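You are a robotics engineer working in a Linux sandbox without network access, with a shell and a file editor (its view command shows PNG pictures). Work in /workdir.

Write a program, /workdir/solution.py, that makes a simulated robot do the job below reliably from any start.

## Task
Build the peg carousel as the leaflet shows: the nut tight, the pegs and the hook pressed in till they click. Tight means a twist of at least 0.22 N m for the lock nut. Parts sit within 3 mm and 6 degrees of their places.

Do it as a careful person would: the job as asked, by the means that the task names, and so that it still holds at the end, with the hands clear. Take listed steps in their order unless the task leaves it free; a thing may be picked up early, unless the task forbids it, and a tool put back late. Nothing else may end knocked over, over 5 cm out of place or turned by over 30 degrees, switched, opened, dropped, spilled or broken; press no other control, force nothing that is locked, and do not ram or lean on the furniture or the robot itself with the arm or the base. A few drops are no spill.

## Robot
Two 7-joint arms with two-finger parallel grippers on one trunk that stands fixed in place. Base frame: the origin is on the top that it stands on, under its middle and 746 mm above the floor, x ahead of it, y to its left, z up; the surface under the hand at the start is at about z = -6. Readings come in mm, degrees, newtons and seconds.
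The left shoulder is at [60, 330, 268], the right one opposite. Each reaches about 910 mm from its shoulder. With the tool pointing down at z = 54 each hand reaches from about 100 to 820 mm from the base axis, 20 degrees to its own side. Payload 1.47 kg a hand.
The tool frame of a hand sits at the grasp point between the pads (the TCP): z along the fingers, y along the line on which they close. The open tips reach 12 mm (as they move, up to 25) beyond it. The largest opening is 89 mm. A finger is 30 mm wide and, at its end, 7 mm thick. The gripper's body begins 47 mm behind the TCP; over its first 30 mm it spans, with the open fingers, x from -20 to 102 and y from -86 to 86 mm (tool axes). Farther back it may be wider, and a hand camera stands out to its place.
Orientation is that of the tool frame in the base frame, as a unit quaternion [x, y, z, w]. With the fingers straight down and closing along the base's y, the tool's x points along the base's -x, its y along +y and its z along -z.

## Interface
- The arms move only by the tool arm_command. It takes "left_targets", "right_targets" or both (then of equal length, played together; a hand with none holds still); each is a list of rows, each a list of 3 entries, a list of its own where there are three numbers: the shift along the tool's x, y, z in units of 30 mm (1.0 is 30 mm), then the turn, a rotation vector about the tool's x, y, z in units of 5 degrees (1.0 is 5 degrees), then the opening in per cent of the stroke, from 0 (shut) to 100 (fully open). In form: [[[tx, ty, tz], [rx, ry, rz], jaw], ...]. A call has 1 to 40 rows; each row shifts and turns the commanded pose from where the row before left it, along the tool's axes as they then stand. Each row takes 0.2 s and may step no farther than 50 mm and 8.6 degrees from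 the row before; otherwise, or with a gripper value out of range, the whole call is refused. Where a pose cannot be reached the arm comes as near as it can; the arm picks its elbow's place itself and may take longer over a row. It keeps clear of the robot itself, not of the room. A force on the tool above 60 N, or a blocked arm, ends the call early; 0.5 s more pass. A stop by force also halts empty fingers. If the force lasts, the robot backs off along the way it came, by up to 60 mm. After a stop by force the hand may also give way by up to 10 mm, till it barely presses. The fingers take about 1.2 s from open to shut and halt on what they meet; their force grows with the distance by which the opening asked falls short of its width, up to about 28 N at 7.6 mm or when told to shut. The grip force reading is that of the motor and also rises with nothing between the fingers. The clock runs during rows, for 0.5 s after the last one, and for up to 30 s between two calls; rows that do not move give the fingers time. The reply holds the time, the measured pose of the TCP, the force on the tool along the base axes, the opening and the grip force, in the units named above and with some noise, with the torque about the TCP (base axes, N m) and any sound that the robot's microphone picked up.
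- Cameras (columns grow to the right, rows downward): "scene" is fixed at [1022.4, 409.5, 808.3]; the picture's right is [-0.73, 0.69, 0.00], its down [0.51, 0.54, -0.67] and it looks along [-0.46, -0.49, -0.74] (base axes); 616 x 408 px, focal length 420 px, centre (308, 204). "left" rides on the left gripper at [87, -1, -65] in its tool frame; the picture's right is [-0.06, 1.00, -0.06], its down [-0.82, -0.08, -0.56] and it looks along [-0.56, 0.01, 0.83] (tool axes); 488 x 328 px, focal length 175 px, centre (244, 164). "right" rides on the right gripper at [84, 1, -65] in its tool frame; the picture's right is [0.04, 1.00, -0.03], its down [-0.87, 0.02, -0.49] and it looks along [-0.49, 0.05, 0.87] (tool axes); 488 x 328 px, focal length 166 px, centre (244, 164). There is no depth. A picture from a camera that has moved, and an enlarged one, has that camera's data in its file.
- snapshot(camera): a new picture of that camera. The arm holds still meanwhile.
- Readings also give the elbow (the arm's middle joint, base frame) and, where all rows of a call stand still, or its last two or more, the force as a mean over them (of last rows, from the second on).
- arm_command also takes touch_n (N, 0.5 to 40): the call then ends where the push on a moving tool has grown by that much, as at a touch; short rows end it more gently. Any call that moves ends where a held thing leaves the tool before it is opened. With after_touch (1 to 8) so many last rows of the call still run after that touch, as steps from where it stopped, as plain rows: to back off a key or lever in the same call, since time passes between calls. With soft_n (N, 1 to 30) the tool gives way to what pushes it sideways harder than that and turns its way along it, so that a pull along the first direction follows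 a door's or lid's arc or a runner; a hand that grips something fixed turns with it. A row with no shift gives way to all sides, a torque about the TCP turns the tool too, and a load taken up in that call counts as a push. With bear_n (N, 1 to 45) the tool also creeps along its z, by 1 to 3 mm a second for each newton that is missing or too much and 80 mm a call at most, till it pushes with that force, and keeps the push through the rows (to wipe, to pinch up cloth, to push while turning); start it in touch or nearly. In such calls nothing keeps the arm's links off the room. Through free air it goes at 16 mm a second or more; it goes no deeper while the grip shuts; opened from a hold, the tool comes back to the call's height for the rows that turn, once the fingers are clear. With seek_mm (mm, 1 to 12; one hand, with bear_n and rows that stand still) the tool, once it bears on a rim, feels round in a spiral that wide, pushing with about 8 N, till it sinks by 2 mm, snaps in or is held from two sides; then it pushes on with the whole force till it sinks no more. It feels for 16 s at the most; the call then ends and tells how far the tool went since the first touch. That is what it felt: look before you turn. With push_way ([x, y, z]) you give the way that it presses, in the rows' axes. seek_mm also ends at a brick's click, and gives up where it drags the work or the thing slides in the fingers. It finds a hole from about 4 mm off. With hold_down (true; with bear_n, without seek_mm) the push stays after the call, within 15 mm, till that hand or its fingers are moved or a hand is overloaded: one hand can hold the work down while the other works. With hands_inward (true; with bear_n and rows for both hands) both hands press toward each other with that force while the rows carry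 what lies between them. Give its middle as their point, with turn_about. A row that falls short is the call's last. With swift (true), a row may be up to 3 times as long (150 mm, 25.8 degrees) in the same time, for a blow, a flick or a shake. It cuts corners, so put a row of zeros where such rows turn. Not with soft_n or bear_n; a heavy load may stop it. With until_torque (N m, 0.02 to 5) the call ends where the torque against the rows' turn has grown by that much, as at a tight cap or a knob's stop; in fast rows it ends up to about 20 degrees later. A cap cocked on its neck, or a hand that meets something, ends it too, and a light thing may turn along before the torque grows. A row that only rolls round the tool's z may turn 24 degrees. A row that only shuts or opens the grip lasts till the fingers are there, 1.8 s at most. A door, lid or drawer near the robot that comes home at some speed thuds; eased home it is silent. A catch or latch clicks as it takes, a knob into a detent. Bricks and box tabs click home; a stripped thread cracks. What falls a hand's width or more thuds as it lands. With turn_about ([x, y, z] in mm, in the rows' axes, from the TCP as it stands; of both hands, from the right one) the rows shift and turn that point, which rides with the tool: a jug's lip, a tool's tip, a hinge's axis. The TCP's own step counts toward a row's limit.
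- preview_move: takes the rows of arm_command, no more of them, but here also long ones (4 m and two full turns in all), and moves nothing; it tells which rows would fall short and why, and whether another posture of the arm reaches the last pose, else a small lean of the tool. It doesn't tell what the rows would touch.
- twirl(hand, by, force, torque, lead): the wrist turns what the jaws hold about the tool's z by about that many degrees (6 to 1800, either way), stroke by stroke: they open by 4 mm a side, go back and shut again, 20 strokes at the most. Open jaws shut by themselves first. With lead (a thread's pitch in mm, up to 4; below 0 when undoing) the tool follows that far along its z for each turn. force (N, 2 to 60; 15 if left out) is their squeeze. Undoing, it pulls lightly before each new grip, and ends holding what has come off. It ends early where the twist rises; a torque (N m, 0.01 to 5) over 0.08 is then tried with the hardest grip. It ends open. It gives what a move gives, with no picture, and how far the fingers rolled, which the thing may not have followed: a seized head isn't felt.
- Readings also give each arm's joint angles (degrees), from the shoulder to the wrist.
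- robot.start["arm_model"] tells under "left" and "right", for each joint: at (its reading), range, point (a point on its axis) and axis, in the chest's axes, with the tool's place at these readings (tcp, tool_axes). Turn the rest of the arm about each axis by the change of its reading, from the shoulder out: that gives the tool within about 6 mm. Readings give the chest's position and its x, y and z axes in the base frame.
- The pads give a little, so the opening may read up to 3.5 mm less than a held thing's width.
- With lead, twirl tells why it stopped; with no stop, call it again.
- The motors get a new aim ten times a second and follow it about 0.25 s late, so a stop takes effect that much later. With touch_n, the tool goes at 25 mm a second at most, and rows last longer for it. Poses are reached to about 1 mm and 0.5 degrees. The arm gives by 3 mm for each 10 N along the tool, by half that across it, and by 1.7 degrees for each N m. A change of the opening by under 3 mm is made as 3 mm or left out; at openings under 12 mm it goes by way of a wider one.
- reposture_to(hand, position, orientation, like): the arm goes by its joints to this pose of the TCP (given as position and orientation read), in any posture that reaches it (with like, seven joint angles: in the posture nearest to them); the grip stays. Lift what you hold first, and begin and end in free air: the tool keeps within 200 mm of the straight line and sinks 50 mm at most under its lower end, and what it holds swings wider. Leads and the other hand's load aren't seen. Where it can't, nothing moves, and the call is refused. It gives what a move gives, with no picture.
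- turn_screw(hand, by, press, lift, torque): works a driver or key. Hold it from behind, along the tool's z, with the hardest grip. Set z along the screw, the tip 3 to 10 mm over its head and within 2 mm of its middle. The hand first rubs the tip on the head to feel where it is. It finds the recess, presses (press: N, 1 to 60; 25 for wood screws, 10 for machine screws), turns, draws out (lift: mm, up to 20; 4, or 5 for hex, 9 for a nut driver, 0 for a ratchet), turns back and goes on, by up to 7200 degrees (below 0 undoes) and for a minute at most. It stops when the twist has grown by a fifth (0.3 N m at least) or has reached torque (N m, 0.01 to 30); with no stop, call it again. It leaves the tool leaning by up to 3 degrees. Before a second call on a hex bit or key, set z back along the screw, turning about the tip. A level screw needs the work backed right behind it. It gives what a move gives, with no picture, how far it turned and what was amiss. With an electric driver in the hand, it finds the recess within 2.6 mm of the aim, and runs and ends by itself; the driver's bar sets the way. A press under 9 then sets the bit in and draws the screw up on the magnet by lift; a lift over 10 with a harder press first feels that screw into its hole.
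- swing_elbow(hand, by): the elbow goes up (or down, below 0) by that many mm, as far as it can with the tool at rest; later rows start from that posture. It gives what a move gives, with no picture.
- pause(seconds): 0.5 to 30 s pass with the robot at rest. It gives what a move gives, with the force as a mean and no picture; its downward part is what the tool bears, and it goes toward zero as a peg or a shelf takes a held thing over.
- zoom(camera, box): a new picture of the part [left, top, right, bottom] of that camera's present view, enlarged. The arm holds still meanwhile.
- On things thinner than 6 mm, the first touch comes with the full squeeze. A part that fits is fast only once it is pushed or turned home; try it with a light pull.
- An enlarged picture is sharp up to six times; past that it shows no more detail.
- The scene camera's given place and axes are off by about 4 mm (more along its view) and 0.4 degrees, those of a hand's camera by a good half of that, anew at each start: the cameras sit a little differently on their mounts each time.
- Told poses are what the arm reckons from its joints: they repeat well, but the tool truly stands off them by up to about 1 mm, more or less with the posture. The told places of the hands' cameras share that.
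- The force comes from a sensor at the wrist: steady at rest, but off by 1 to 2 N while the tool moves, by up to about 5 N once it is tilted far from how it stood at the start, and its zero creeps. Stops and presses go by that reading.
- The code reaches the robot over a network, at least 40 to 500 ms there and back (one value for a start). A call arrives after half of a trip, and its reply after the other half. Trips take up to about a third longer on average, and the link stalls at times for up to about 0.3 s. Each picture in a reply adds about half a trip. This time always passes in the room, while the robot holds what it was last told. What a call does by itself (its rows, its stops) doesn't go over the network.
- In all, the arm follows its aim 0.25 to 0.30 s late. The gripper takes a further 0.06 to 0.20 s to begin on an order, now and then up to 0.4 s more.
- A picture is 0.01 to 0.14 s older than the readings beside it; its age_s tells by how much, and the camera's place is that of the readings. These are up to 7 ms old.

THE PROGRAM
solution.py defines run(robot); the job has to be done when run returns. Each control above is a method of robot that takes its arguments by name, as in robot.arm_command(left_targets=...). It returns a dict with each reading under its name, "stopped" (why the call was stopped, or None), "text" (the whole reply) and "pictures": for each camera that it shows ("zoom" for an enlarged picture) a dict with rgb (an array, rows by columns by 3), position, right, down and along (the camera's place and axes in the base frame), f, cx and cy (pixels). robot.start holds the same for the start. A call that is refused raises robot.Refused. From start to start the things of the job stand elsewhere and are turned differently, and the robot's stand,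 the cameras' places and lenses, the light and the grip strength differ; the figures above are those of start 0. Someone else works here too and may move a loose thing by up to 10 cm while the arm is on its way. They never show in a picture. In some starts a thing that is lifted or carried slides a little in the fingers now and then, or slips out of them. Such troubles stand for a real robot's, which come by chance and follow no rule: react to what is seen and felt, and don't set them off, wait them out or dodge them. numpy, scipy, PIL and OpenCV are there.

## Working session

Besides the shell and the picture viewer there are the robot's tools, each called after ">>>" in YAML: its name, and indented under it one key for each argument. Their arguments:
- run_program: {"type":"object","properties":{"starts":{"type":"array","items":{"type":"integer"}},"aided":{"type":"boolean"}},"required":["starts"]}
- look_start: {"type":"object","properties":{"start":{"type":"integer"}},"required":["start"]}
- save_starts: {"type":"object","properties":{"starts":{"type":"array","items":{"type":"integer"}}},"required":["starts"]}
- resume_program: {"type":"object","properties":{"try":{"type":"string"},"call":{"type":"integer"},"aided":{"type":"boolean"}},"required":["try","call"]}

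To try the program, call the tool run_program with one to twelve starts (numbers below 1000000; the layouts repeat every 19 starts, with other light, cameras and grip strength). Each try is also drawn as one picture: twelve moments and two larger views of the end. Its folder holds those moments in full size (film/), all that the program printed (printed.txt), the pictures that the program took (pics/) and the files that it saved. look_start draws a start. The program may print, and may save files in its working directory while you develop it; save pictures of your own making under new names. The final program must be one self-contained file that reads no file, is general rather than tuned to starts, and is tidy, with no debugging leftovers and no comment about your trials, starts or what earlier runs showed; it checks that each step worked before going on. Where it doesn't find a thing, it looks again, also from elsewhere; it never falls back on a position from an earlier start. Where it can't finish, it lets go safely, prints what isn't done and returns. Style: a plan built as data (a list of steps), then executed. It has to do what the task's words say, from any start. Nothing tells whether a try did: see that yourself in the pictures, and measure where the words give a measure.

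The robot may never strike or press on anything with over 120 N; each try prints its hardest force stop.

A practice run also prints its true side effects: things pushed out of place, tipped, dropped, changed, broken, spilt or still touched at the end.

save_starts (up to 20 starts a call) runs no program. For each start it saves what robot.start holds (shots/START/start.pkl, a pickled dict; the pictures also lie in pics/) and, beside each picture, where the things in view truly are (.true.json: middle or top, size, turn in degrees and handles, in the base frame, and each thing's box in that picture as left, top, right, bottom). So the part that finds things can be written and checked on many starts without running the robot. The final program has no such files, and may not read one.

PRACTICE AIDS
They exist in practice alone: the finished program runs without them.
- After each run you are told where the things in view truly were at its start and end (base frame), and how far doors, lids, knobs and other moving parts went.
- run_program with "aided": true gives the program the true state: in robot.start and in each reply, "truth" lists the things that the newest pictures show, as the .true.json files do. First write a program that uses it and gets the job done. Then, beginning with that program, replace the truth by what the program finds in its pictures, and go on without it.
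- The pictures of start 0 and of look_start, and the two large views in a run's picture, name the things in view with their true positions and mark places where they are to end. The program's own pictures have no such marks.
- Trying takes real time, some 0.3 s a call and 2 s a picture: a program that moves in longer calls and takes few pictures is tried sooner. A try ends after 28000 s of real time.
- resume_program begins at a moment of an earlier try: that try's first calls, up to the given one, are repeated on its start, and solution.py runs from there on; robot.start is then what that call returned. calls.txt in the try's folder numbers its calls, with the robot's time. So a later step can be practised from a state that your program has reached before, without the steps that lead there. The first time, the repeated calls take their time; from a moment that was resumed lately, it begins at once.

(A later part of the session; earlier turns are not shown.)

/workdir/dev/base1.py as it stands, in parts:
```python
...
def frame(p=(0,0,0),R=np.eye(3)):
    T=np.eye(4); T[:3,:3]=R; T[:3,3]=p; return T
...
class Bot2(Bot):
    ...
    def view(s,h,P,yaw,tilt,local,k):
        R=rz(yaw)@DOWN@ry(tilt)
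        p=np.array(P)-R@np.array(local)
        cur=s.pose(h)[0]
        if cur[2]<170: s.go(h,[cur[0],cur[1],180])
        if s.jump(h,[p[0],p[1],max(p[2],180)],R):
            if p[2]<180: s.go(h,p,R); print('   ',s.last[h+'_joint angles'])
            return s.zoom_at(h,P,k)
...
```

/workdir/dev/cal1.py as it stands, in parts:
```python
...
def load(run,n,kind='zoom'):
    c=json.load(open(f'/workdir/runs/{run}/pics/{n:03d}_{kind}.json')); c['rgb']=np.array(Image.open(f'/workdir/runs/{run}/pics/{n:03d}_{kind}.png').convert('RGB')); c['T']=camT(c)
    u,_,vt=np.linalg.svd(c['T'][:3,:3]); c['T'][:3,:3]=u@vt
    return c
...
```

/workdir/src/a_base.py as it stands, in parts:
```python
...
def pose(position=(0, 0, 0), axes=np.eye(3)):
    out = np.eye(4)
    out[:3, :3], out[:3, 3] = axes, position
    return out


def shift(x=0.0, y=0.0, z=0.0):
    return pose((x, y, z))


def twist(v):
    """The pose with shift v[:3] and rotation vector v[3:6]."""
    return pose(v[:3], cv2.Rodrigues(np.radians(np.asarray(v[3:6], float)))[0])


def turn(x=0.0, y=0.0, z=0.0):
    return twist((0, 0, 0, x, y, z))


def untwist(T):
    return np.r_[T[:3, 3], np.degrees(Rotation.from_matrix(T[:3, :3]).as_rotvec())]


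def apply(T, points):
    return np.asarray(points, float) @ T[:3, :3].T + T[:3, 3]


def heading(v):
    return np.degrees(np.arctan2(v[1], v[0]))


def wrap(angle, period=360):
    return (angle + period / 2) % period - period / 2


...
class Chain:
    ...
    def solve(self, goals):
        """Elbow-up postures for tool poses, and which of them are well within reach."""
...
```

```bash
cd /workdir && cat > src/b_shapes.py <<'EOF'


# ---------------------------------------------------------------- shapes

class Shape:
    """A union of boxes and cylinders; each has a pose, half sizes and the corners it is drawn with."""

    def __init__(self, poses, halves, rounds, corners):
        self.poses, self.halves, self.rounds, self.corners = poses, halves, rounds, corners

    def __getitem__(self, which):
        return Shape(self.poses[which], self.halves[which], self.rounds[which], self.corners[which])

    def at(self, T):
        return Shape(T @ self.poses, self.halves, self.rounds, apply(T, self.corners))

    def local(self, points):
        return (np.reshape(points, (1, -1, 3)) - self.poses[:, None, :3, 3]) @ self.poses[:, :3, :3]

    def distances(self, points):
        """Signed distance of each point from each piece."""
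        p = np.abs(self.local(points))
        d = p - self.halves[:, None]
        r = self.rounds
        d[r, :, 0] = np.hypot(p[r, :, 0], p[r, :, 1]) - self.halves[r, None, 0]
        d[r, :, 1] = -1e3
        x, y, z = d.transpose(2, 0, 1)
        outside = np.maximum(x, 0) ** 2 + np.maximum(y, 0) ** 2 + np.maximum(z, 0) ** 2
        return np.sqrt(outside) + np.minimum(np.maximum(np.maximum(x, y), z), 0)

    def distance(self, points, within=40.0):
        """Signed distance of each point from the whole, capped at `within`."""
        middle = points.mean(0)
        near = self.distances(middle)[:, 0] < norm(points - middle, axis=1).max() + within
        return self[near].distances(points).min(0, initial=within)

    def hides(self, points, eye):
        """Which points cannot be seen from the eye."""
        start = self.local(eye)
        way = self.local(points) - start + 1e-9
        a, b = (-self.halves[:, None] - start) / way, (self.halves[:, None] - start) / way
        enter, leave = np.minimum(a, b).max(2), np.maximum(a, b).min(2)
        return ((enter < leave) & (enter > 0) & (enter < 1 - 6 / norm(points - eye, axis=1))).any(0)

    def skin(self, pitch):
        """Points spread over the surface."""
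        out = []
        for T, half, is_round in zip(self.poses, self.halves, self.rounds):
            steps = [np.linspace(-1, 1, int(np.ceil(2 * h / pitch)) + 1) for h in half]
            p = np.array(list(product(*steps)))
            p = p[np.abs(p).max(1) == 1]
            if is_round:
                p[:, :2] *= (np.abs(p[:, :2]).max(1) / (norm(p[:, :2], axis=1) + 1e-9))[:, None]
            out.append(apply(T, p * half))
        out = np.concatenate(out)
        return out[np.unique(np.round(out / (0.4 * pitch)), axis=0, return_index=True)[1]]


def union(*shapes):
    return Shape(*(np.concatenate([getattr(s, name) for s in shapes])
                   for name in ("poses", "halves", "rounds", "corners")))


def box(x, y, z, taper=(1, 1), is_round=False):
    """A piece over the ranges given (one number: plus and minus it); taper scales its first z face."""
    span = np.array([(-v, v) if np.isscalar(v) else v for v in (x, y, z)], float)
    middle, half = span.mean(1), (span[:, 1] - span[:, 0]) / 2
    angle = np.radians(np.arange(7.5, 360, 15))
    rim = np.c_[np.cos(angle), np.sin(angle)]
    rim = rim if is_round else np.sign(rim)
    corners = np.r_[np.c_[rim * taper, -np.ones(len(rim))], np.c_[rim, np.ones(len(rim))]] * half + middle
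    return Shape(pose(middle)[None], np.abs(half)[None], np.array([is_round]), corners[None])


def disc(radius, z, taper=1.0):
    return box(radius, radius, z, (taper, taper), True)


def ring(inner, outer, z, count):
    chord = np.tan(np.pi / count)
    piece = box((-z[1], -z[0]), outer * chord, (inner, outer), (1, inner / outer)).at(turn(y=90))
    return union(*(piece.at(turn(z=360 * k / count)) for k in range(count)))


def wire(radius, path):
    """A round wire along (x, z) points."""
    path = np.array(path, float)
    return union(*(disc(radius, (-0.5, norm(b - a) + 0.5)).at(shift(a[0], 0, a[1]) @ turn(y=heading((b - a)[::-1])))
                   for a, b in zip(path, path[1:])))


def both_sides(shape):
    return union(shape, shape.at(turn(z=180)))


# The jig, in the board's frame: origin on the hub's top, x toward the peg rack, y toward the robot.
MAT_TOP, TABLE_TOP, STUD_TOP = -60.0, -72.0, 32.5
SOCKET_RADIUS, SOCKET_HALF = 24.0, 5.3
GROUND = union(box(900, 900, (-200, TABLE_TOP)), box((-320, 330), 135, (-200, MAT_TOP)))
JIG = union(
    ring(89, 95, (MAT_TOP, 0), 20), disc(40, (MAT_TOP, -8)), disc(36, (-8, 0)),
    disc(8, (0, 7.5)), disc(4, (0, 20)), disc(3, (0, STUD_TOP)),
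    box((-308, -284), 120, (MAT_TOP, -42)), box((-208, -198), 120, (MAT_TOP, -42)),
    box((174, 322), (-54, 124), (-8, 0)), box((174, 180), (-54, 124), (MAT_TOP, 0)),
    box((316, 322), (-54, 124), (MAT_TOP, 0)), disc(3, (MAT_TOP, -46)).at(shift(272, -112)))

# The gripper, in the tool's frame.
STROKE = 88.8
PALM = union(box((-21, 28), 51, (-100, -47)), box(37, 51, (-155, -100)), box((-56, -32), 17, (-120, -82)),
             box((74, 112), 18, (-100, -64)), box((28, 84), 18, (-124, -90)), box(40, (-40, 52), (-190, -155)))


def tip(width):
    """How far the fingertips reach beyond the TCP at this opening."""
    return np.sqrt(54.7 ** 2 - (35 - (88.9 - width) / 2) ** 2) - 30


def fingers(width):
    finger = union(box(16, (0, 6.5), (-40, 0)), box(9, (6.5, 13.5), (-40, -9)), box(14, (0, 18), (-60, -39)),
                   box(8, (18, 30), (-62, -46)), box(8, (30, 52 - 0.12 * width), (-72, -57)))
    return both_sides(finger.at(shift(0, width / 2, tip(width))))
EOF
cat > src/d_photo.py <<'EOF'


# ---------------------------------------------------------------- pictures

def camera_pose(picture):
    axes = np.c_[picture["right"], picture["down"], picture["along"]]
    return pose(picture["position"], Rotation.from_matrix(axes).as_matrix())


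class Photo:
    """A picture with its camera, the colour of white in it and the known things that stand in the view."""

    def __init__(self, rgb, f, centre, T, white=(255, 255, 255), screens=None):
        self.rgb, self.f, self.centre, self.T = rgb, f, np.asarray(centre) - 0.5, T
        self.white, self.screens = np.float32(white), screens
        self.size = np.array(rgb.shape[1::-1])
        self.scores = {}

    def project(self, points):
        d = (np.asarray(points) - self.T[:3, 3]) @ self.T[:3, :3]
        return d[..., :2] / np.maximum(d[..., 2:], 5) * self.f + self.centre

    def scale(self, points):
        """Pixels per mm at these points."""
        return self.f / np.maximum((points - self.T[:3, 3]) @ self.T[:3, 2], 5)

    def sees(self, points):
        pixels = self.project(points)
        seen = ((pixels > 2) & (pixels < self.size - 3)).all(1)
        if self.screens is not None and seen.any():
            drawn = self.project(self.screens.corners)
            near = ((drawn.min(1) < pixels[seen].max(0)) & (drawn.max(1) > pixels[seen].min(0))).all(1)
            seen &= ~self.screens[near].hides(points, self.T[:3, 3])
        return seen

    def score(self, colour):
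        """How much each pixel has the colour, from 0 to 1."""
        if colour not in self.scores:
            r, g, b = np.log(cv2.GaussianBlur(self.rgb / self.white, (0, 0), 0.7) + 0.06).transpose(2, 0, 1)
            if colour == "blue":
                value = (b - r - 0.2) / 0.3
            elif colour == "red":
                value = (r - g - 1.2 * np.maximum(g - b, 0) - 0.15) / 0.35
            elif colour == "yellow":
                value = (g - b - 2 * np.maximum(r - g, 0) - 0.1) / 0.3
            else:
                value = (np.minimum(np.minimum(r, g), b) - np.abs(r - b) + 0.6) / 0.5
            self.scores[colour] = np.clip(value, 0, 1)
        return self.scores[colour]


def sample(image, pixels):
    pixels = np.float32(pixels)
    return cv2.remap(image, pixels[..., 0], pixels[..., 1], cv2.INTER_LINEAR)


def find_edges(image, pixels, normals, reach):
    """Along each outward normal, the offset and depth of the best fall in the image within reach."""
    span = int(np.ceil(reach)) + 3
    steps = np.arange(-span, span + 1.0)
    profile = sample(image, pixels[:, None] + steps[:, None] * normals[:, None])
    fall = profile[:, :-4] - profile[:, 4:]
    best = (fall * (1 - 0.5 * (steps[2:-2] / span) ** 2)).argmax(1)
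    window = best[:, None] + np.arange(4)
    slope = np.maximum(np.take_along_axis(profile[:, :-1] - profile[:, 1:], window, 1), 1e-6)
    return (slope * (steps[window] + 0.5)).sum(1) / slope.sum(1), fall[np.arange(len(best)), best]


def fit_edges(outline, images, T, photos, slack, reaches):
    """Moves a pose till its outline lies on the edges in the photos.

    slack is the expected error along and about the thing's own axes. Returns the pose and the
    share of the outline in view that met an edge.
    """
    first, share = T, 0.0
    for reach in reaches:
        rows, errors, depths = [], [], []
        for k, (photo, image) in enumerate(zip(photos, images)):
            points, normals = outline(T, photo)
            if len(points) < 8:
                continue
            pixels, scale = photo.project(points), photo.scale(points)
            offset, depth = find_edges(image, pixels, normals, reach * scale.mean())
            way = np.c_[normals, -((pixels - photo.centre) * normals).sum(1) / photo.f] @ photo.T[:3, :3].T @ T[:3, :3]
            spin = np.radians(np.cross(apply(inv(T), points), way))
            rows.append(np.c_[way, spin, np.outer(1 / scale, np.arange(len(photos)) == k)])
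            errors.append(offset / scale)
            depths.append(depth)
        if not rows:
            return T, 0.0
        A, b, firm = np.concatenate(rows), np.concatenate(errors), np.clip(np.concatenate(depths) * 4 - 0.4, 0, 1)
        stiff = 1 / np.r_[slack, np.ones(len(photos))] ** 2
        pull = stiff * np.r_[untwist(inv(T) @ first), np.zeros(len(photos))]
        step = np.zeros(len(stiff))
        for width in (reach, reach / 2, reach / 4):
            weight = 0.3 * firm / (1 + ((b - A @ step) / width) ** 2) ** 2
            step = np.linalg.solve((A.T * weight) @ A + np.diag(stiff), (A.T * weight) @ b + pull)
        T = T @ twist(step)
        share = np.mean(firm / (1 + ((b - A @ step) / 0.9) ** 4))
    return T, share


def socket_outline(T, photo):
    """The rims of the hub's six sockets, with normals that point into them."""
    sides = [T @ turn(z=60 * k) @ shift(SOCKET_RADIUS) @ turn(z=90 * j) for k in range(6) for j in range(4)]
    rim = np.c_[np.ones(6), np.linspace(-0.7, 0.7, 6), np.zeros(6)] * SOCKET_HALF
    points, ahead = (np.concatenate([apply(S, rim + (0, dy, 0)) for S in sides]) for dy in (0, 0.1))
    along = photo.project(ahead) - photo.project(points)
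    return points, np.c_[along[:, 1], -along[:, 0]] / norm(along, axis=1)[:, None]


def spot_hub(photo, middle, half, pitch, yaws):
    """The best match of the hub's top on the level patch round a point: its quality and pose."""
    steps = np.arange(-half, half, pitch)
    grid = np.stack(np.broadcast_arrays(steps[:, None], steps, 0), -1) + middle
    flat = sample(np.float32(photo.rgb.min(2)), photo.project(grid))
    n = int(52 / pitch)
    x, y = np.mgrid[-n:n + 1, -n:n + 1] * pitch
    found = []
    for yaw in yaws:
        radius, angle = np.hypot(x, y), np.radians(wrap(heading((x, y)) - yaw, 60))
        socket = np.maximum(np.abs(radius * np.cos(angle) - SOCKET_RADIUS), np.abs(radius * np.sin(angle)))
        model = cv2.GaussianBlur(np.float32((radius < 36) & (socket > SOCKET_HALF)), (0, 0), 1)
        match = cv2.matchTemplate(flat, model, cv2.TM_CCOEFF_NORMED)
        match[cv2.matchTemplate(flat, model, cv2.TM_CCOEFF) < 20 * model.var() * model.size] = 0
        i, j = np.unravel_index(match.argmax(), match.shape)
        found.append((match[i, j], pose(grid[i + n, j + n]) @ turn(z=yaw)))
    return max(found, key=lambda item: item[0])


def measure_hub(photo, near):
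    """The hub's pose from one close picture, the colour of its top and the quality of the fit."""
    T = spot_hub(photo, near, 85, 0.8, np.arange(60, 120, 4))[1]
    lands = [apply(T @ turn(z=30 + 60 * k), [(r, 0, 0) for r in (20, 24, 28, 31)]) for k in range(6)]
    white = np.median(sample(photo.rgb, photo.project(lands)), (0, 1))
    bright = np.float32(np.clip((photo.rgb.mean(2) / white.mean() - 0.45) / 0.5, 0, 1))
    T, share = fit_edges(socket_outline, [bright], T, [photo], (30, 30, 30, 1, 1, 10), (3, 3, 2, 1, 0.7, 0.5))
    return T, white, share
EOF
cat > dev/lib.py <<'EOF'
import glob,pickle,sys,time,os
for _f in sorted(glob.glob('/workdir/src/*.py')): exec(compile(open(_f).read(),_f,'exec'))
from PIL import Image
np.set_printoptions(suppress=True,linewidth=170,precision=2)
DATA={int(f.split('start')[1].split('/')[0]):f for f in sorted(glob.glob('/workdir/runs/01[234]_*/data.pkl'))}
def save(ims,f,cols,scale=1):
    w=max(i.shape[1] for i in ims);h=max(i.shape[0] for i in ims)
    M=np.zeros((h*((len(ims)+cols-1)//cols),w*cols,3),np.uint8)
    for i,m in enumerate(ims): M[h*(i//cols):h*(i//cols)+m.shape[0],w*(i%cols):w*(i%cols)+m.shape[1]]=m
    if scale!=1: M=cv2.resize(M,None,fx=scale,fy=scale,interpolation=cv2.INTER_AREA if scale<1 else cv2.INTER_CUBIC)
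    Image.fromarray(M).save('/workdir/tmp/'+f)
def draw(im,ph,shape,col=(0,255,0),k=1):
    for c in ph.project(shape.corners): cv2.polylines(im,[np.int32(cv2.convexHull(np.float32((c+.5)*k-.5))*8)],True,col,1,cv2.LINE_AA,3)
    return im
EOF
cat > tmp/c1.py <<'EOF'
import sys; sys.path.insert(0,'/workdir/dev')
from lib import *
CAL={}
for st in sorted(DATA):
    d=pickle.load(open(DATA[st],'rb')); V=[]
    t=time.time()
    for o in d['out']:
        if o[0]=='cal':
            p=o[3][0]; ph=Photo(p['rgb'],p['f'],(p['cx'],p['cy']),camera_pose(p))
            T,w,s=measure_hub(ph,d['hub']); V.append((int(o[1]=='right'),ph.T,inv(ph.T)@T,w,s))
    T0=V[0][1]@V[0][2]
    def F(x,raw=False):
        B=pose(x[:3])@turn(z=x[3]); r=np.array([untwist(inv(B)@pose(x[16+3*h:19+3*h])@C@twist(x[4+6*h:10+6*h])@M) for h,C,M,w,s in V]); r[:,5]=wrap(r[:,5],60)
        if raw: return r
        return np.r_[(r/[.4,.4,.4,.5,.5,.15]).ravel(),x[4:16]/np.tile([2,2,6,.25,.25,.25],2),x[16:]/.5]
    x=least_squares(F,np.r_[T0[:3,3],heading(T0[:3,0]),np.zeros(18)]).x
    r=F(x,True)
    print(st,x[:4],x[4:10],x[10:16],x[16:19]-x[19:],'rms',r.std(0),'sh',min(v[4] for v in V).round(2))
    if len(sys.argv)>1 and st==int(sys.argv[1]): print(np.c_[r,[v[3] for v in V],[v[4] for v in V]],time.time()-t)
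    CAL[st]=(x,[np.median([v[3] for v in V if v[0]==h],0) for h in (0,1)])
pickle.dump(CAL,open('/workdir/tmp/cal.pkl','wb'))
print({k:np.int32(v[1]).tolist() for k,v in CAL.items()})
EOF
python3 tmp/c1.py 3
```

```text
0 [542.35 -39.55  65.36  85.93] [-0.15 -0.22  1.42 -0.05  0.03  0.  ] [-0.18 -0.33 -6.99  0.17 -0.18  0.09] [-0.36  0.9   0.08] rms [0.2  0.15 0.17 0.09 0.12 0.04] sh 0.93
1 [562.69   1.81  62.12  80.72] [-0.4   3.72  3.3  -0.02  0.22 -0.15] [ 0.54 -0.27 -2.92  0.33 -0.11  0.11] [-0.38  0.2  -0.09] rms [0.2  0.17 0.34 0.12 0.2  0.04] sh 0.92
2 [508.99 153.96  70.86  77.06] [ 1.32 -1.43 -2.25  0.31  0.09  0.17] [-1.39 -1.04  0.28 -0.06  0.05 -0.18] [0.19 0.15 0.34] rms [0.28 0.26 0.32 0.13 0.15 0.04] sh 0.94
3 [499.29 -46.5   65.36  97.85] [-1.35  0.14  0.43 -0.09  0.01  0.19] [ 0.61 -1.17  1.23 -0.09  0.23 -0.19] [-0.34 -0.62  0.2 ] rms [0.29 0.18 0.24 0.06 0.11 0.05] sh 0.92
[[  0.47   0.27   0.12  -0.05   0.1    0.12 255.   250.   246.5    0.99]
 [ -0.06  -0.04  -0.01  -0.05   0.1    0.01 215.5  208.   201.5    0.95]
 [  0.12  -0.16   0.07  -0.06   0.11   0.04 249.   243.5  240.     1.  ]
 [ -0.42   0.18  -0.18   0.06  -0.07  -0.06 255.   255.   254.5    1.  ]
 [  0.08  -0.38  -0.06  -0.02  -0.15   0.05 243.5  234.5  229.     1.  ]
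 [  0.48   0.05  -0.47  -0.09  -0.07  -0.08 254.   254.5  254.     0.92]
 [ -0.1   -0.17  -0.15  -0.07  -0.06  -0.03 255.   254.5  254.     0.94]
 [ -0.     0.08   0.27   0.09  -0.08  -0.01 251.5  248.5  241.     1.  ]
 [ -0.35   0.14   0.43  -0.02   0.24  -0.04 254.   254.   254.     1.  ]
 [ -0.21   0.03  -0.01  -0.12  -0.     0.01 255.   254.   254.     1.  ]] 0.6242856979370117
4 [492.27 -54.39  63.04  96.51] [ 0.56  2.99 -0.53  0.27 -0.11  0.02] [ 1.99 -1.22 -4.13 -0.13 -0.17 -0.01] [-0.64 -0.65 -0.13] rms [0.36 0.22 0.5  0.13 0.15 0.03] sh 0.92
5 [519.03 -55.54  63.76  93.67] [-1.71  0.53  0.62 -0.01  0.03  0.16] [-3.1  -2.19  2.08 -0.09  0.   -0.08] [ 0.04 -0.17  0.02] rms [0.13 0.18 0.19 0.06 0.06 0.03] sh 0.94
6 [ 507.12 -116.66   64.99   75.36] [-1.88  1.55  2.08 -0.06  0.01  0.12] [-0.94 -0.38 -3.33  0.13  0.05 -0.06] [ 0.36  0.04 -0.23] rms [0.16 0.13 0.27 0.07 0.07 0.04] sh 0.9
7 [541.18 100.91  64.71  98.8 ] [-0.72  0.65 -0.16  0.03 -0.05 -0.02] [ 1.57  1.38  0.12  0.14 -0.14 -0.04] [0.33 0.39 0.42] rms [0.17 0.19 0.19 0.08 0.09 0.05] sh 0.94
9 [497.59  10.45  64.69  90.91] [ 0.04  2.58  0.42 -0.02 -0.08 -0.08] [ 0.86  2.17 -0.72  0.01  0.1   0.01] [-0.56  1.13  0.23] rms [0.12 0.18 0.14 0.06 0.05 0.05] sh 0.92
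11 [ 507.95 -157.23   71.48   77.14] [-2.21  1.11  1.3  -0.16  0.15 -0.16] [ 1.02 -1.49 -4.17  0.14 -0.22  0.27] [-1.04 -0.1  -0.19] rms [0.26 0.11 0.29 0.09 0.13 0.06] sh 0.93
12 [501.32 -36.54  67.13  80.88] [-0.37  2.27 -0.09 -0.17  0.11 -0.03] [ 1.01 -2.25 -2.26  0.06  0.03  0.05] [-0.06 -0.37  0.12] rms [0.14 0.16 0.16 0.07 0.09 0.03] sh 0.92
13 [467.28  78.75  65.35 100.95] [-1.35  1.68  5.66 -0.05  0.07  0.02] [-0.64 -1.91 -6.18 -0.28  0.01 -0.02] [ 1.8  -0.22  0.2 ] rms [0.15 0.26 0.26 0.11 0.14 0.05] sh 0.93
14 [503.15 144.92  62.1  103.49] [-1.98 -1.91  5.09 -0.13  0.05 -0.11] [-3.98 -0.56 -2.17  0.03 -0.13  0.02] [-0.18  0.2   0.27] rms [0.15 0.25 0.18 0.07 0.08 0.09] sh 0.93
18 [538.51 -45.36  71.84  91.23] [ 0.37 -0.81  2.21 -0.21 -0.02  0.02] [ 0.32 -0.55 -4.62 -0.14 -0.01  0.01] [ 0.06 -0.21  0.17] rms [0.2  0.14 0.29 0.09 0.13 0.03] sh 0.92
{0: [[254, 245, 239], [248, 232, 223]], 1: [[194, 178, 183], [239, 217, 215]], 2: [[218, 215, 206], [188, 187, 181]], 3: [[249, 243, 240], [254, 254, 254]], 4: [[187, 178, 180], [212, 201, 207]], 5: [[251, 254, 254], [254, 254, 254]], 6: [[220, 238, 223], [194, 198, 184]], 7: [[211, 214, 219], [209, 215, 225]], 9: [[212, 196, 187], [233, 213, 204]], 11: [[187, 186, 181], [248, 239, 234]], 12: [[248, 208, 220], [228, 216, 238]], 13: [[235, 232, 217], [242, 236, 227]], 14: [[221, 216, 196], [231, 224, 201]], 18: [[190, 192, 196], [215, 215, 218]]}
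```

```bash
cd /workdir && cat >> dev/lib.py <<'EOF'
def stitch(tiles,fix=np.eye(4),base=np.zeros(3),**kw):
    p=tiles[0]; t=[q['rgb'] for q in tiles]
    rgb=np.vstack([np.hstack(t[:2]),np.hstack(t[2:])]) if len(t)==4 else t[0]
    return Photo(rgb,p['f'],(p['cx'],p['cy']),pose(base)@camera_pose(p)@fix,**kw)
def load(st):
    d=pickle.load(open(DATA[st],'rb')); x,W=pickle.load(open('/workdir/tmp/cal.pkl','rb'))[st]
    B=pose(x[:3])@turn(z=x[3]); P={'left':[],'right':[],'cal':[]}
    for o in d['out']:
        if o[0] in('survey','cal'):
            h=int(o[1]=='right'); scr=union(JIG.at(B),union(PALM[:3],fingers(STROKE)).at(o[2]))
            P[o[1] if o[0]=='survey' else 'cal'].append(stitch(o[3],twist(x[4+6*h:10+6*h]),x[16+3*h:19+3*h],white=W[h],screens=scr))
        if o[0]=='scene': P['scene']=stitch(o[3])
    return B,P,d
def ortho(ph,T,x0,x1,y0,y1,s,grid=0,img=None):
    X,Y=np.meshgrid(np.arange(x0,x1,1/s),np.arange(y1,y0,-1/s))
    im=sample(ph.rgb if img is None else img,ph.project(apply(T,np.stack([X,Y,0*X],-1)))); ov=im.copy()
    if grid:
        for v in range(int(np.ceil(x0/grid))*grid,int(x1),grid): u=int(round((v-x0)*s)); cv2.line(ov,(u,0),(u,len(X)),(0,255,0),1); cv2.putText(im,str(v),(u+1,12),0,.35,(255,0,255),1)
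        for v in range(int(np.ceil(y0/grid))*grid,int(y1),grid): u=int(round((y1-v)*s)); cv2.line(ov,(0,u),(X.shape[1],u),(0,255,0),1); cv2.putText(im,str(v),(1,u-2),0,.35,(255,0,255),1)
    return cv2.addWeighted(im,.75,ov,.25,0)
EOF
cat > tmp/c2.py <<'EOF'
import sys; sys.path.insert(0,'/workdir/dev')
from lib import *
ims=[]
for st in sorted(DATA)[2:]:
    B,P,d=load(st); T=B@shift(z=-55)
    im=np.hstack([ortho(P['right'][1],T,-560,0,-260,280,.62,100),ortho(P['left'][1],T,0,440,-260,280,.62,100)]); cv2.putText(im,str(st),(570,320),0,.8,(255,255,255),2); ims.append(im)
save(ims,'a.png',3)
EOF
python3 tmp/c2.py
```

```text
(no output)
```

View /workdir/tmp/a.png

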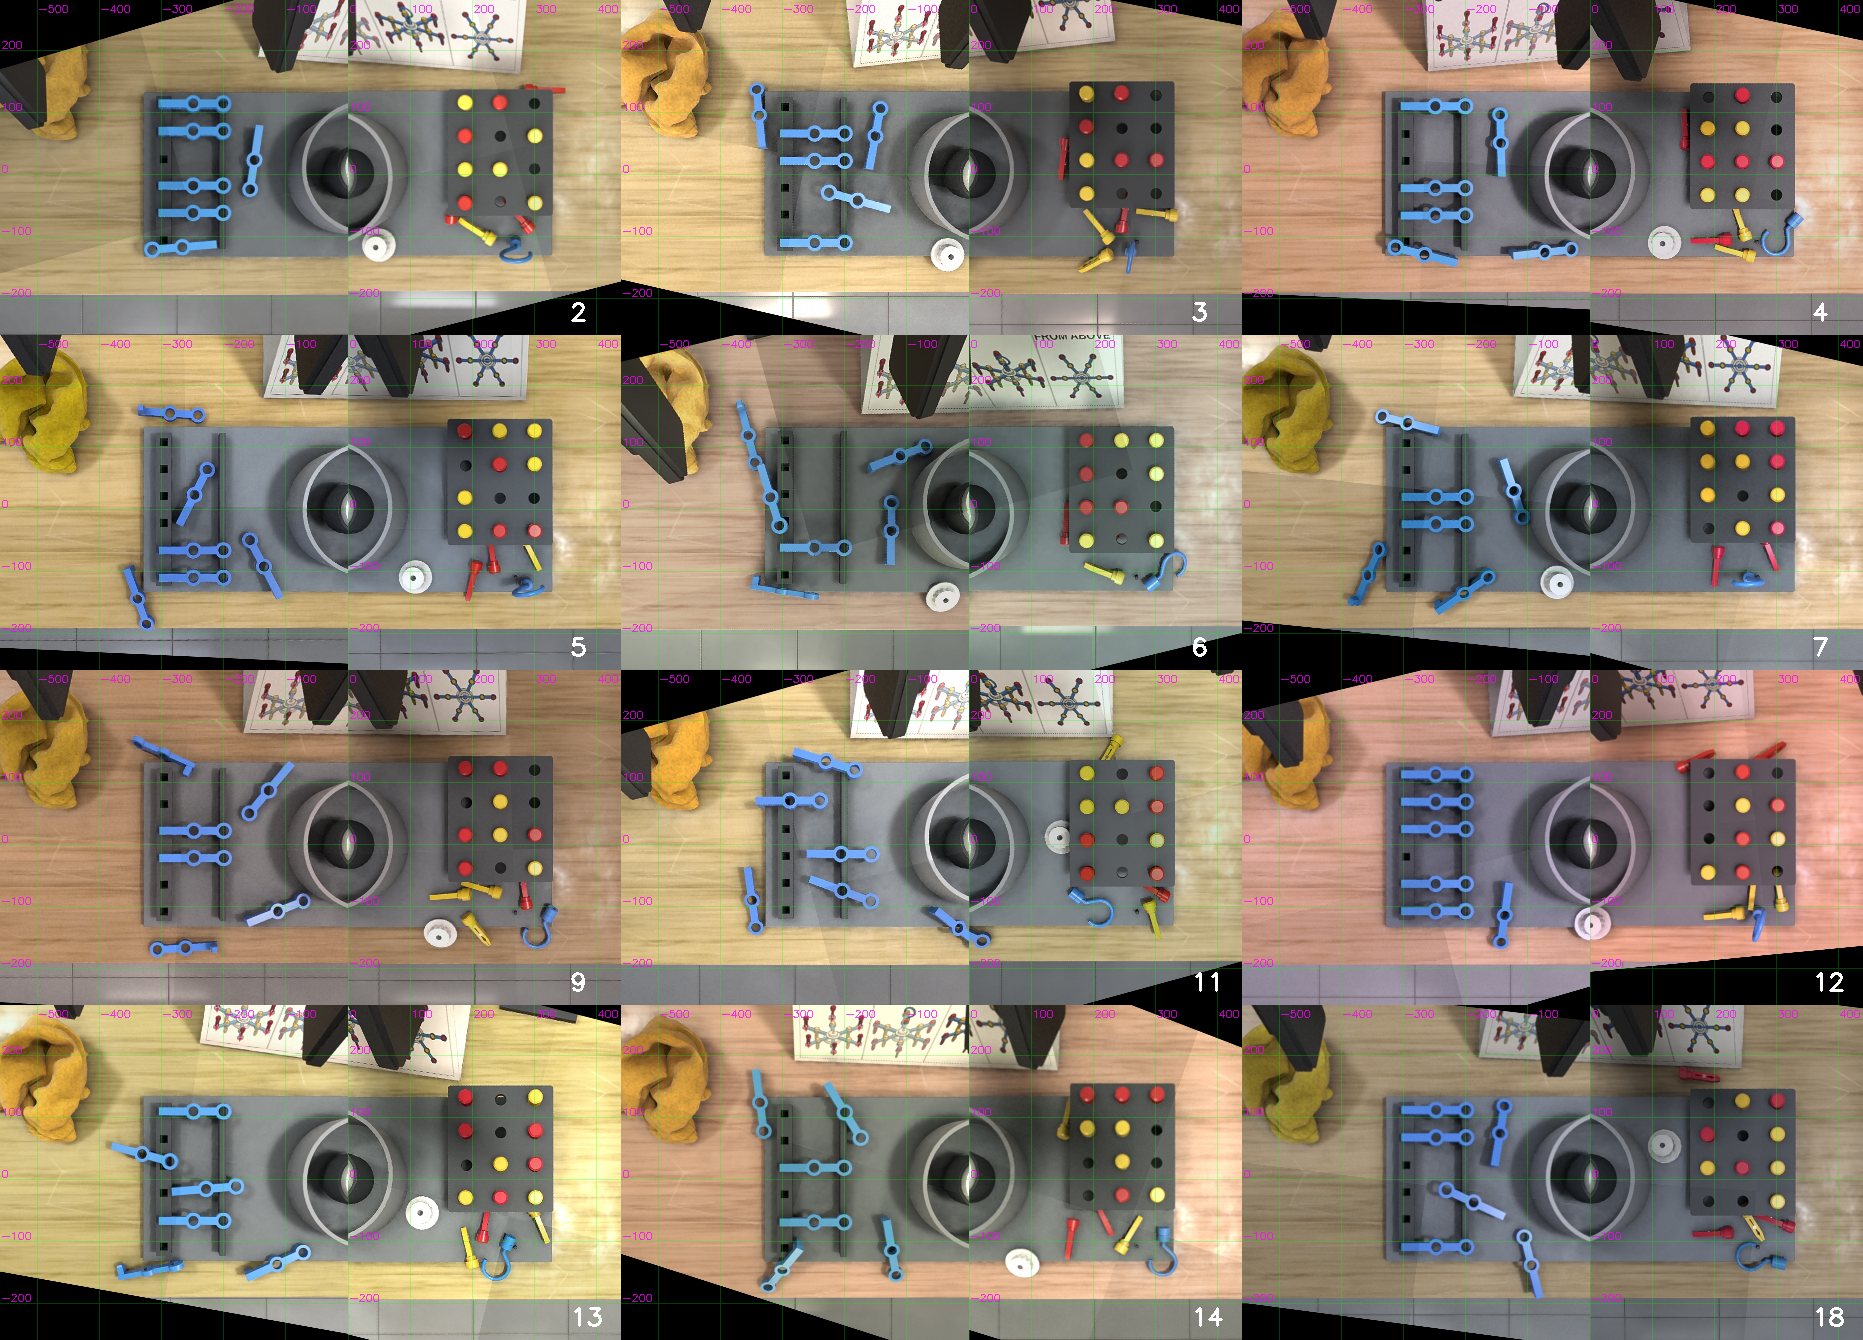

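```bash
cd /workdir
cat > tmp/c3.py <<'EOF'
import sys; sys.path.insert(0,'/workdir/dev')
from lib import *
ims=[]
for st in sorted(DATA):
    B,P,d=load(st); C=np.zeros((300,300,3),np.uint8)+40
    for h in('left','right'):
      for ph in P[h]:
        im=ortho(ph,B@shift(z=-55),*((100,400) if h=='left' else (-400,-100)),-180,140,1,img=cv2.GaussianBlur(ph.rgb,(0,0),.7)).reshape(-1,3)
        r,g,b=np.log(im/ph.white+.06).T
        u=np.clip(np.int32((r-g)*100+130),0,299); v=np.clip(np.int32(220-(g-b)*100),0,299); C[v,u]=im
    for k in range(-2,5): cv2.line(C,(130+50*k,0),(130+50*k,299),(90,90,90) if k else (200,200,200)); cv2.line(C,(0,220-50*k),(299,220-50*k),(90,90,90) if k else (200,200,200))
    cv2.putText(C,str(st),(5,20),0,.6,(255,255,255)); ims.append(C)
    ph=P['left'][1]; o=[]
    for R in ((340,420,-150,100),(0,150,-188,-165),(110,160,-20,100)):
        r,g,b=np.log(ortho(ph,B@shift(z=-70),*R,1).reshape(-1,3)/ph.white+.06).T; o+=[np.median([r-g,g-b,g],1)]
    cv2.circle(C,(int(130+o[1][0]*100),int(220-o[1][1]*100)),3,(0,0,0),-1)
    print(st,*o)
save(ims,'a.png',5)
B,P,d=load(9); ims=[]
for ph in P['left']+P['right']: ims.append(draw((255*(ph.rgb/255)**.6).astype(np.uint8),ph,ph.screens)[40:540,170:820])
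save(ims,'b.png',3)
EOF
python3 tmp/c3.py
```

```text
0 [ 0.2   0.27 -0.19] [ 0.25  0.38 -0.32] [-0.   -0.05 -0.68]
1 [ 0.21  0.11 -0.12] [ 0.25  0.16 -0.22] [-0.05 -0.04 -0.51]
2 [ 0.1   0.21 -0.1 ] [ 0.11  0.24 -0.09] [-0.04 -0.05 -0.43]
3 [ 0.11  0.2  -0.37] [ 0.13  0.28 -0.37] [-0.01 -0.03 -0.96]
4 [0.12 0.16 0.12] [ 0.2   0.22 -0.07] [-0.04 -0.04 -0.55]
5 [ 0.13  0.26 -0.21] [ 0.14  0.34 -0.3 ] [-0.05 -0.07 -0.72]
6 [ 0.13  0.04 -0.16] [ 0.16  0.07 -0.2 ] [-0.04 -0.05 -0.6 ]
7 [ 0.14  0.2  -0.03] [ 0.16  0.28 -0.17] [-0.04 -0.03 -0.84]
9 [ 0.12  0.16 -0.25] [ 0.14  0.22 -0.33] [-0.05 -0.06 -0.55]
11 [0.07 0.2  0.05] [ 0.08  0.27 -0.04] [-0.06 -0.05 -0.32]
12 [ 0.15  0.15 -0.14] [ 0.18  0.2  -0.19] [-0.06 -0.05 -0.52]
13 [0.04 0.27 0.08] [ 0.08  0.36 -0.02] [-0.04 -0.03 -0.7 ]
14 [0.15 0.09 0.04] [ 0.19  0.13 -0.1 ] [-0.04 -0.02 -0.86]
18 [ 0.1   0.17 -0.19] [ 0.12  0.22 -0.36] [-0.04 -0.06 -0.58]
```

View /workdir/tmp/a.png

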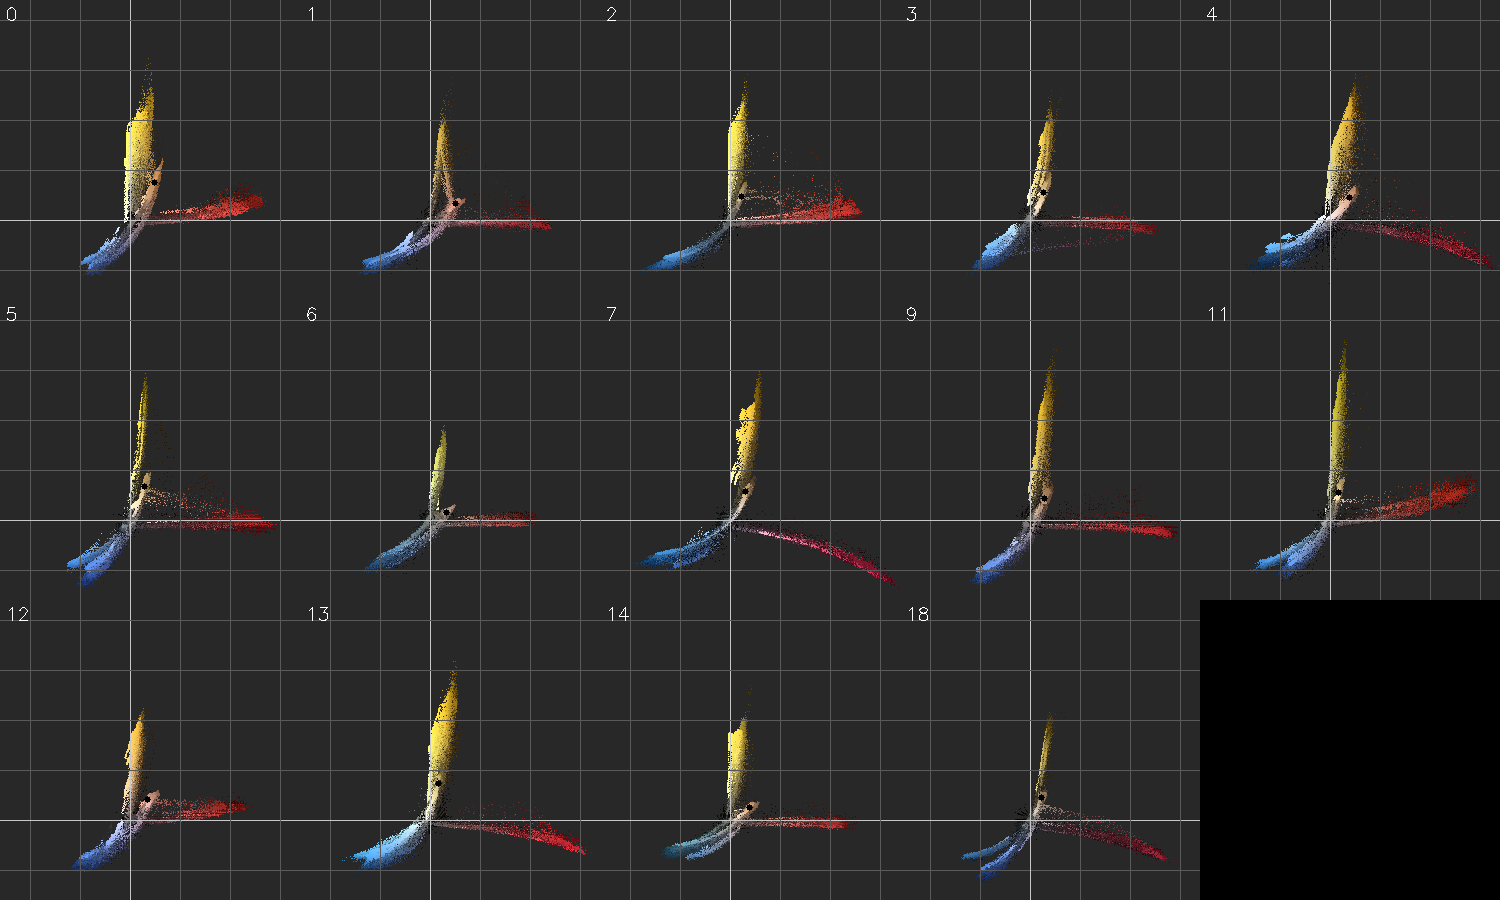

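View /workdir/tmp/b.png

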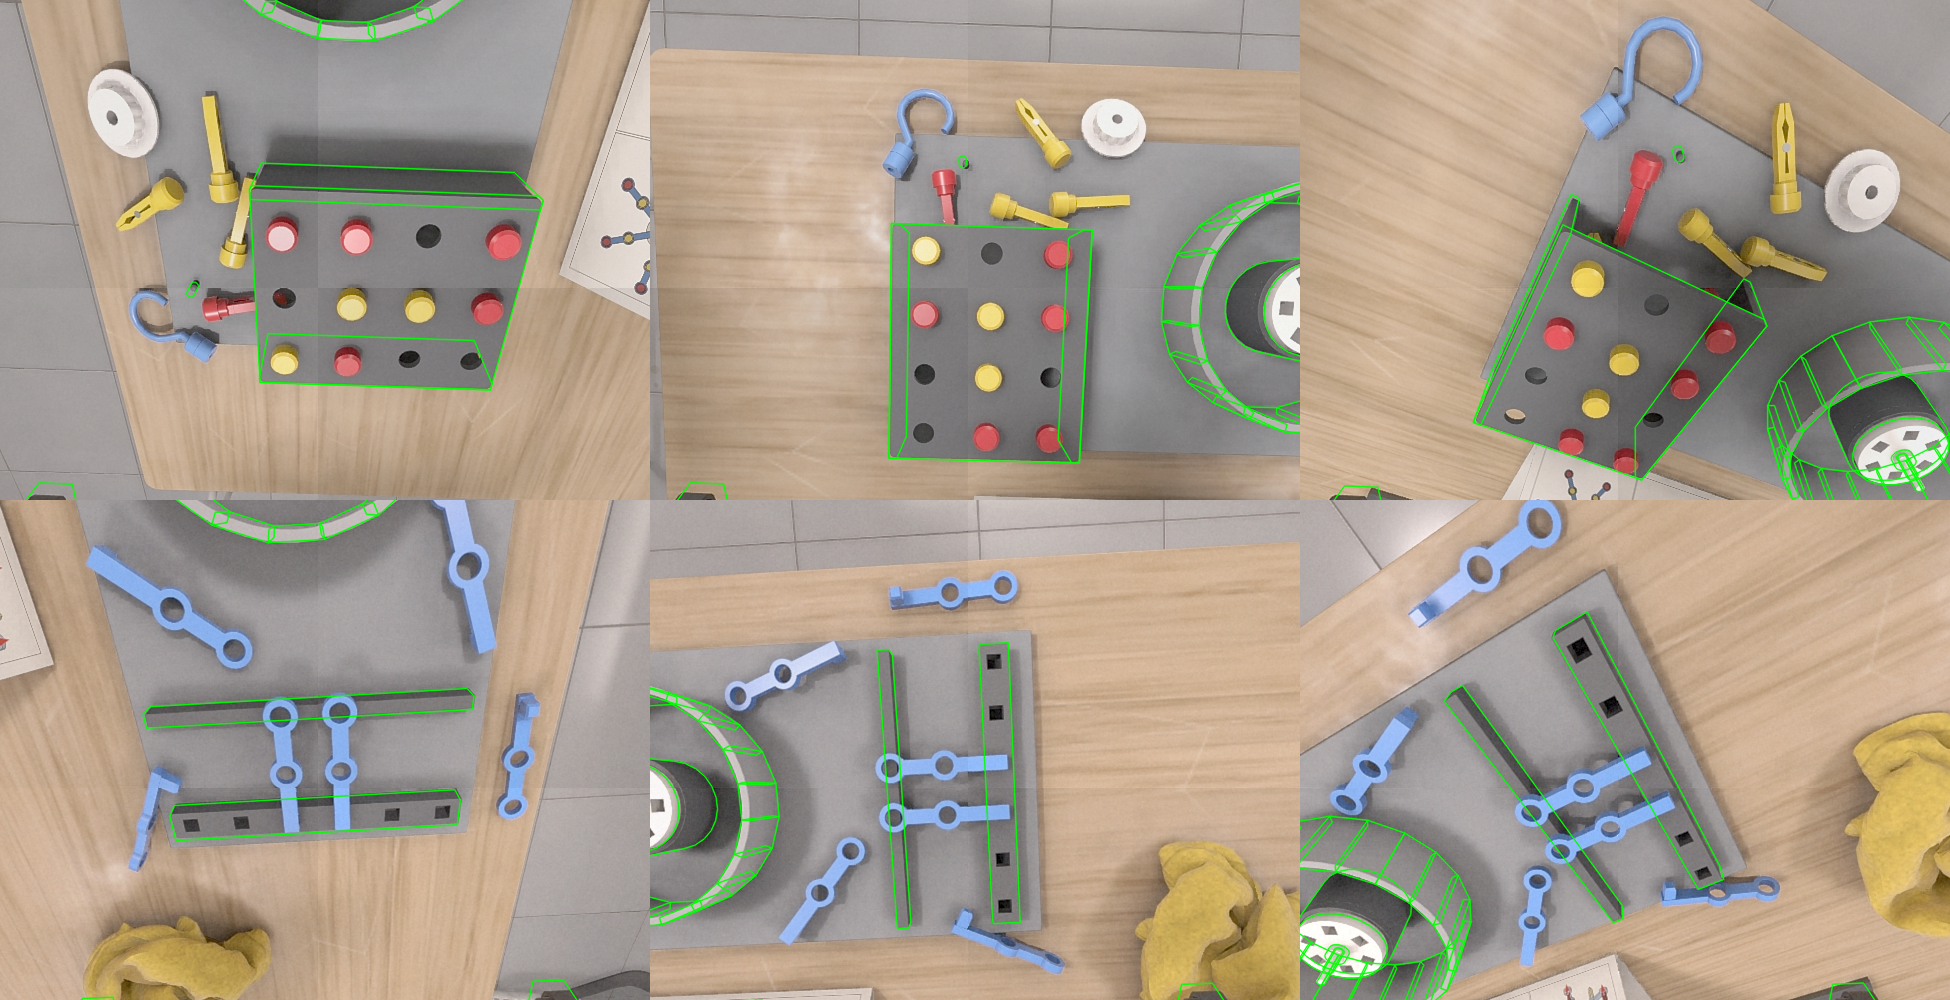

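```bash
cd /workdir && cat > tmp/c4.py <<'EOF'
import sys; sys.path.insert(0,'/workdir/dev')
from lib import *
LEAF=box(210,(0,3),(0,297)).at(turn(x=-25))
ims=[]
for st,(X,Y,a) in ((9,(43,182,0)),):
    B,P,d=load(st); L=B@shift(X,Y,-72)@turn(z=a)
    sc=P['scene']; T,w,s=measure_hub(sc,B[:3,3]); print(T[:3,3]-B[:3,3],s)
    e=sc.project(T[:3,3])-sc.project(B[:3,3]); sc.centre+=e
    for ph in (sc,stitch([d['start']['pictures']['left']]),stitch([d['start']['pictures']['right']])):
        ims.append(draw(cv2.resize(ph.rgb,None,fx=1.6,fy=1.6,interpolation=cv2.INTER_CUBIC),ph,LEAF.at(L),k=1.6))
    ims.append(draw(P['left'][2].rgb.copy(),P['left'][2],LEAF.at(L)))
save(ims,'a.png',2,.8)
EOF
python3 tmp/c4.py
```

```text
[-5.38  6.54  2.78] 0.9693601423798633
```

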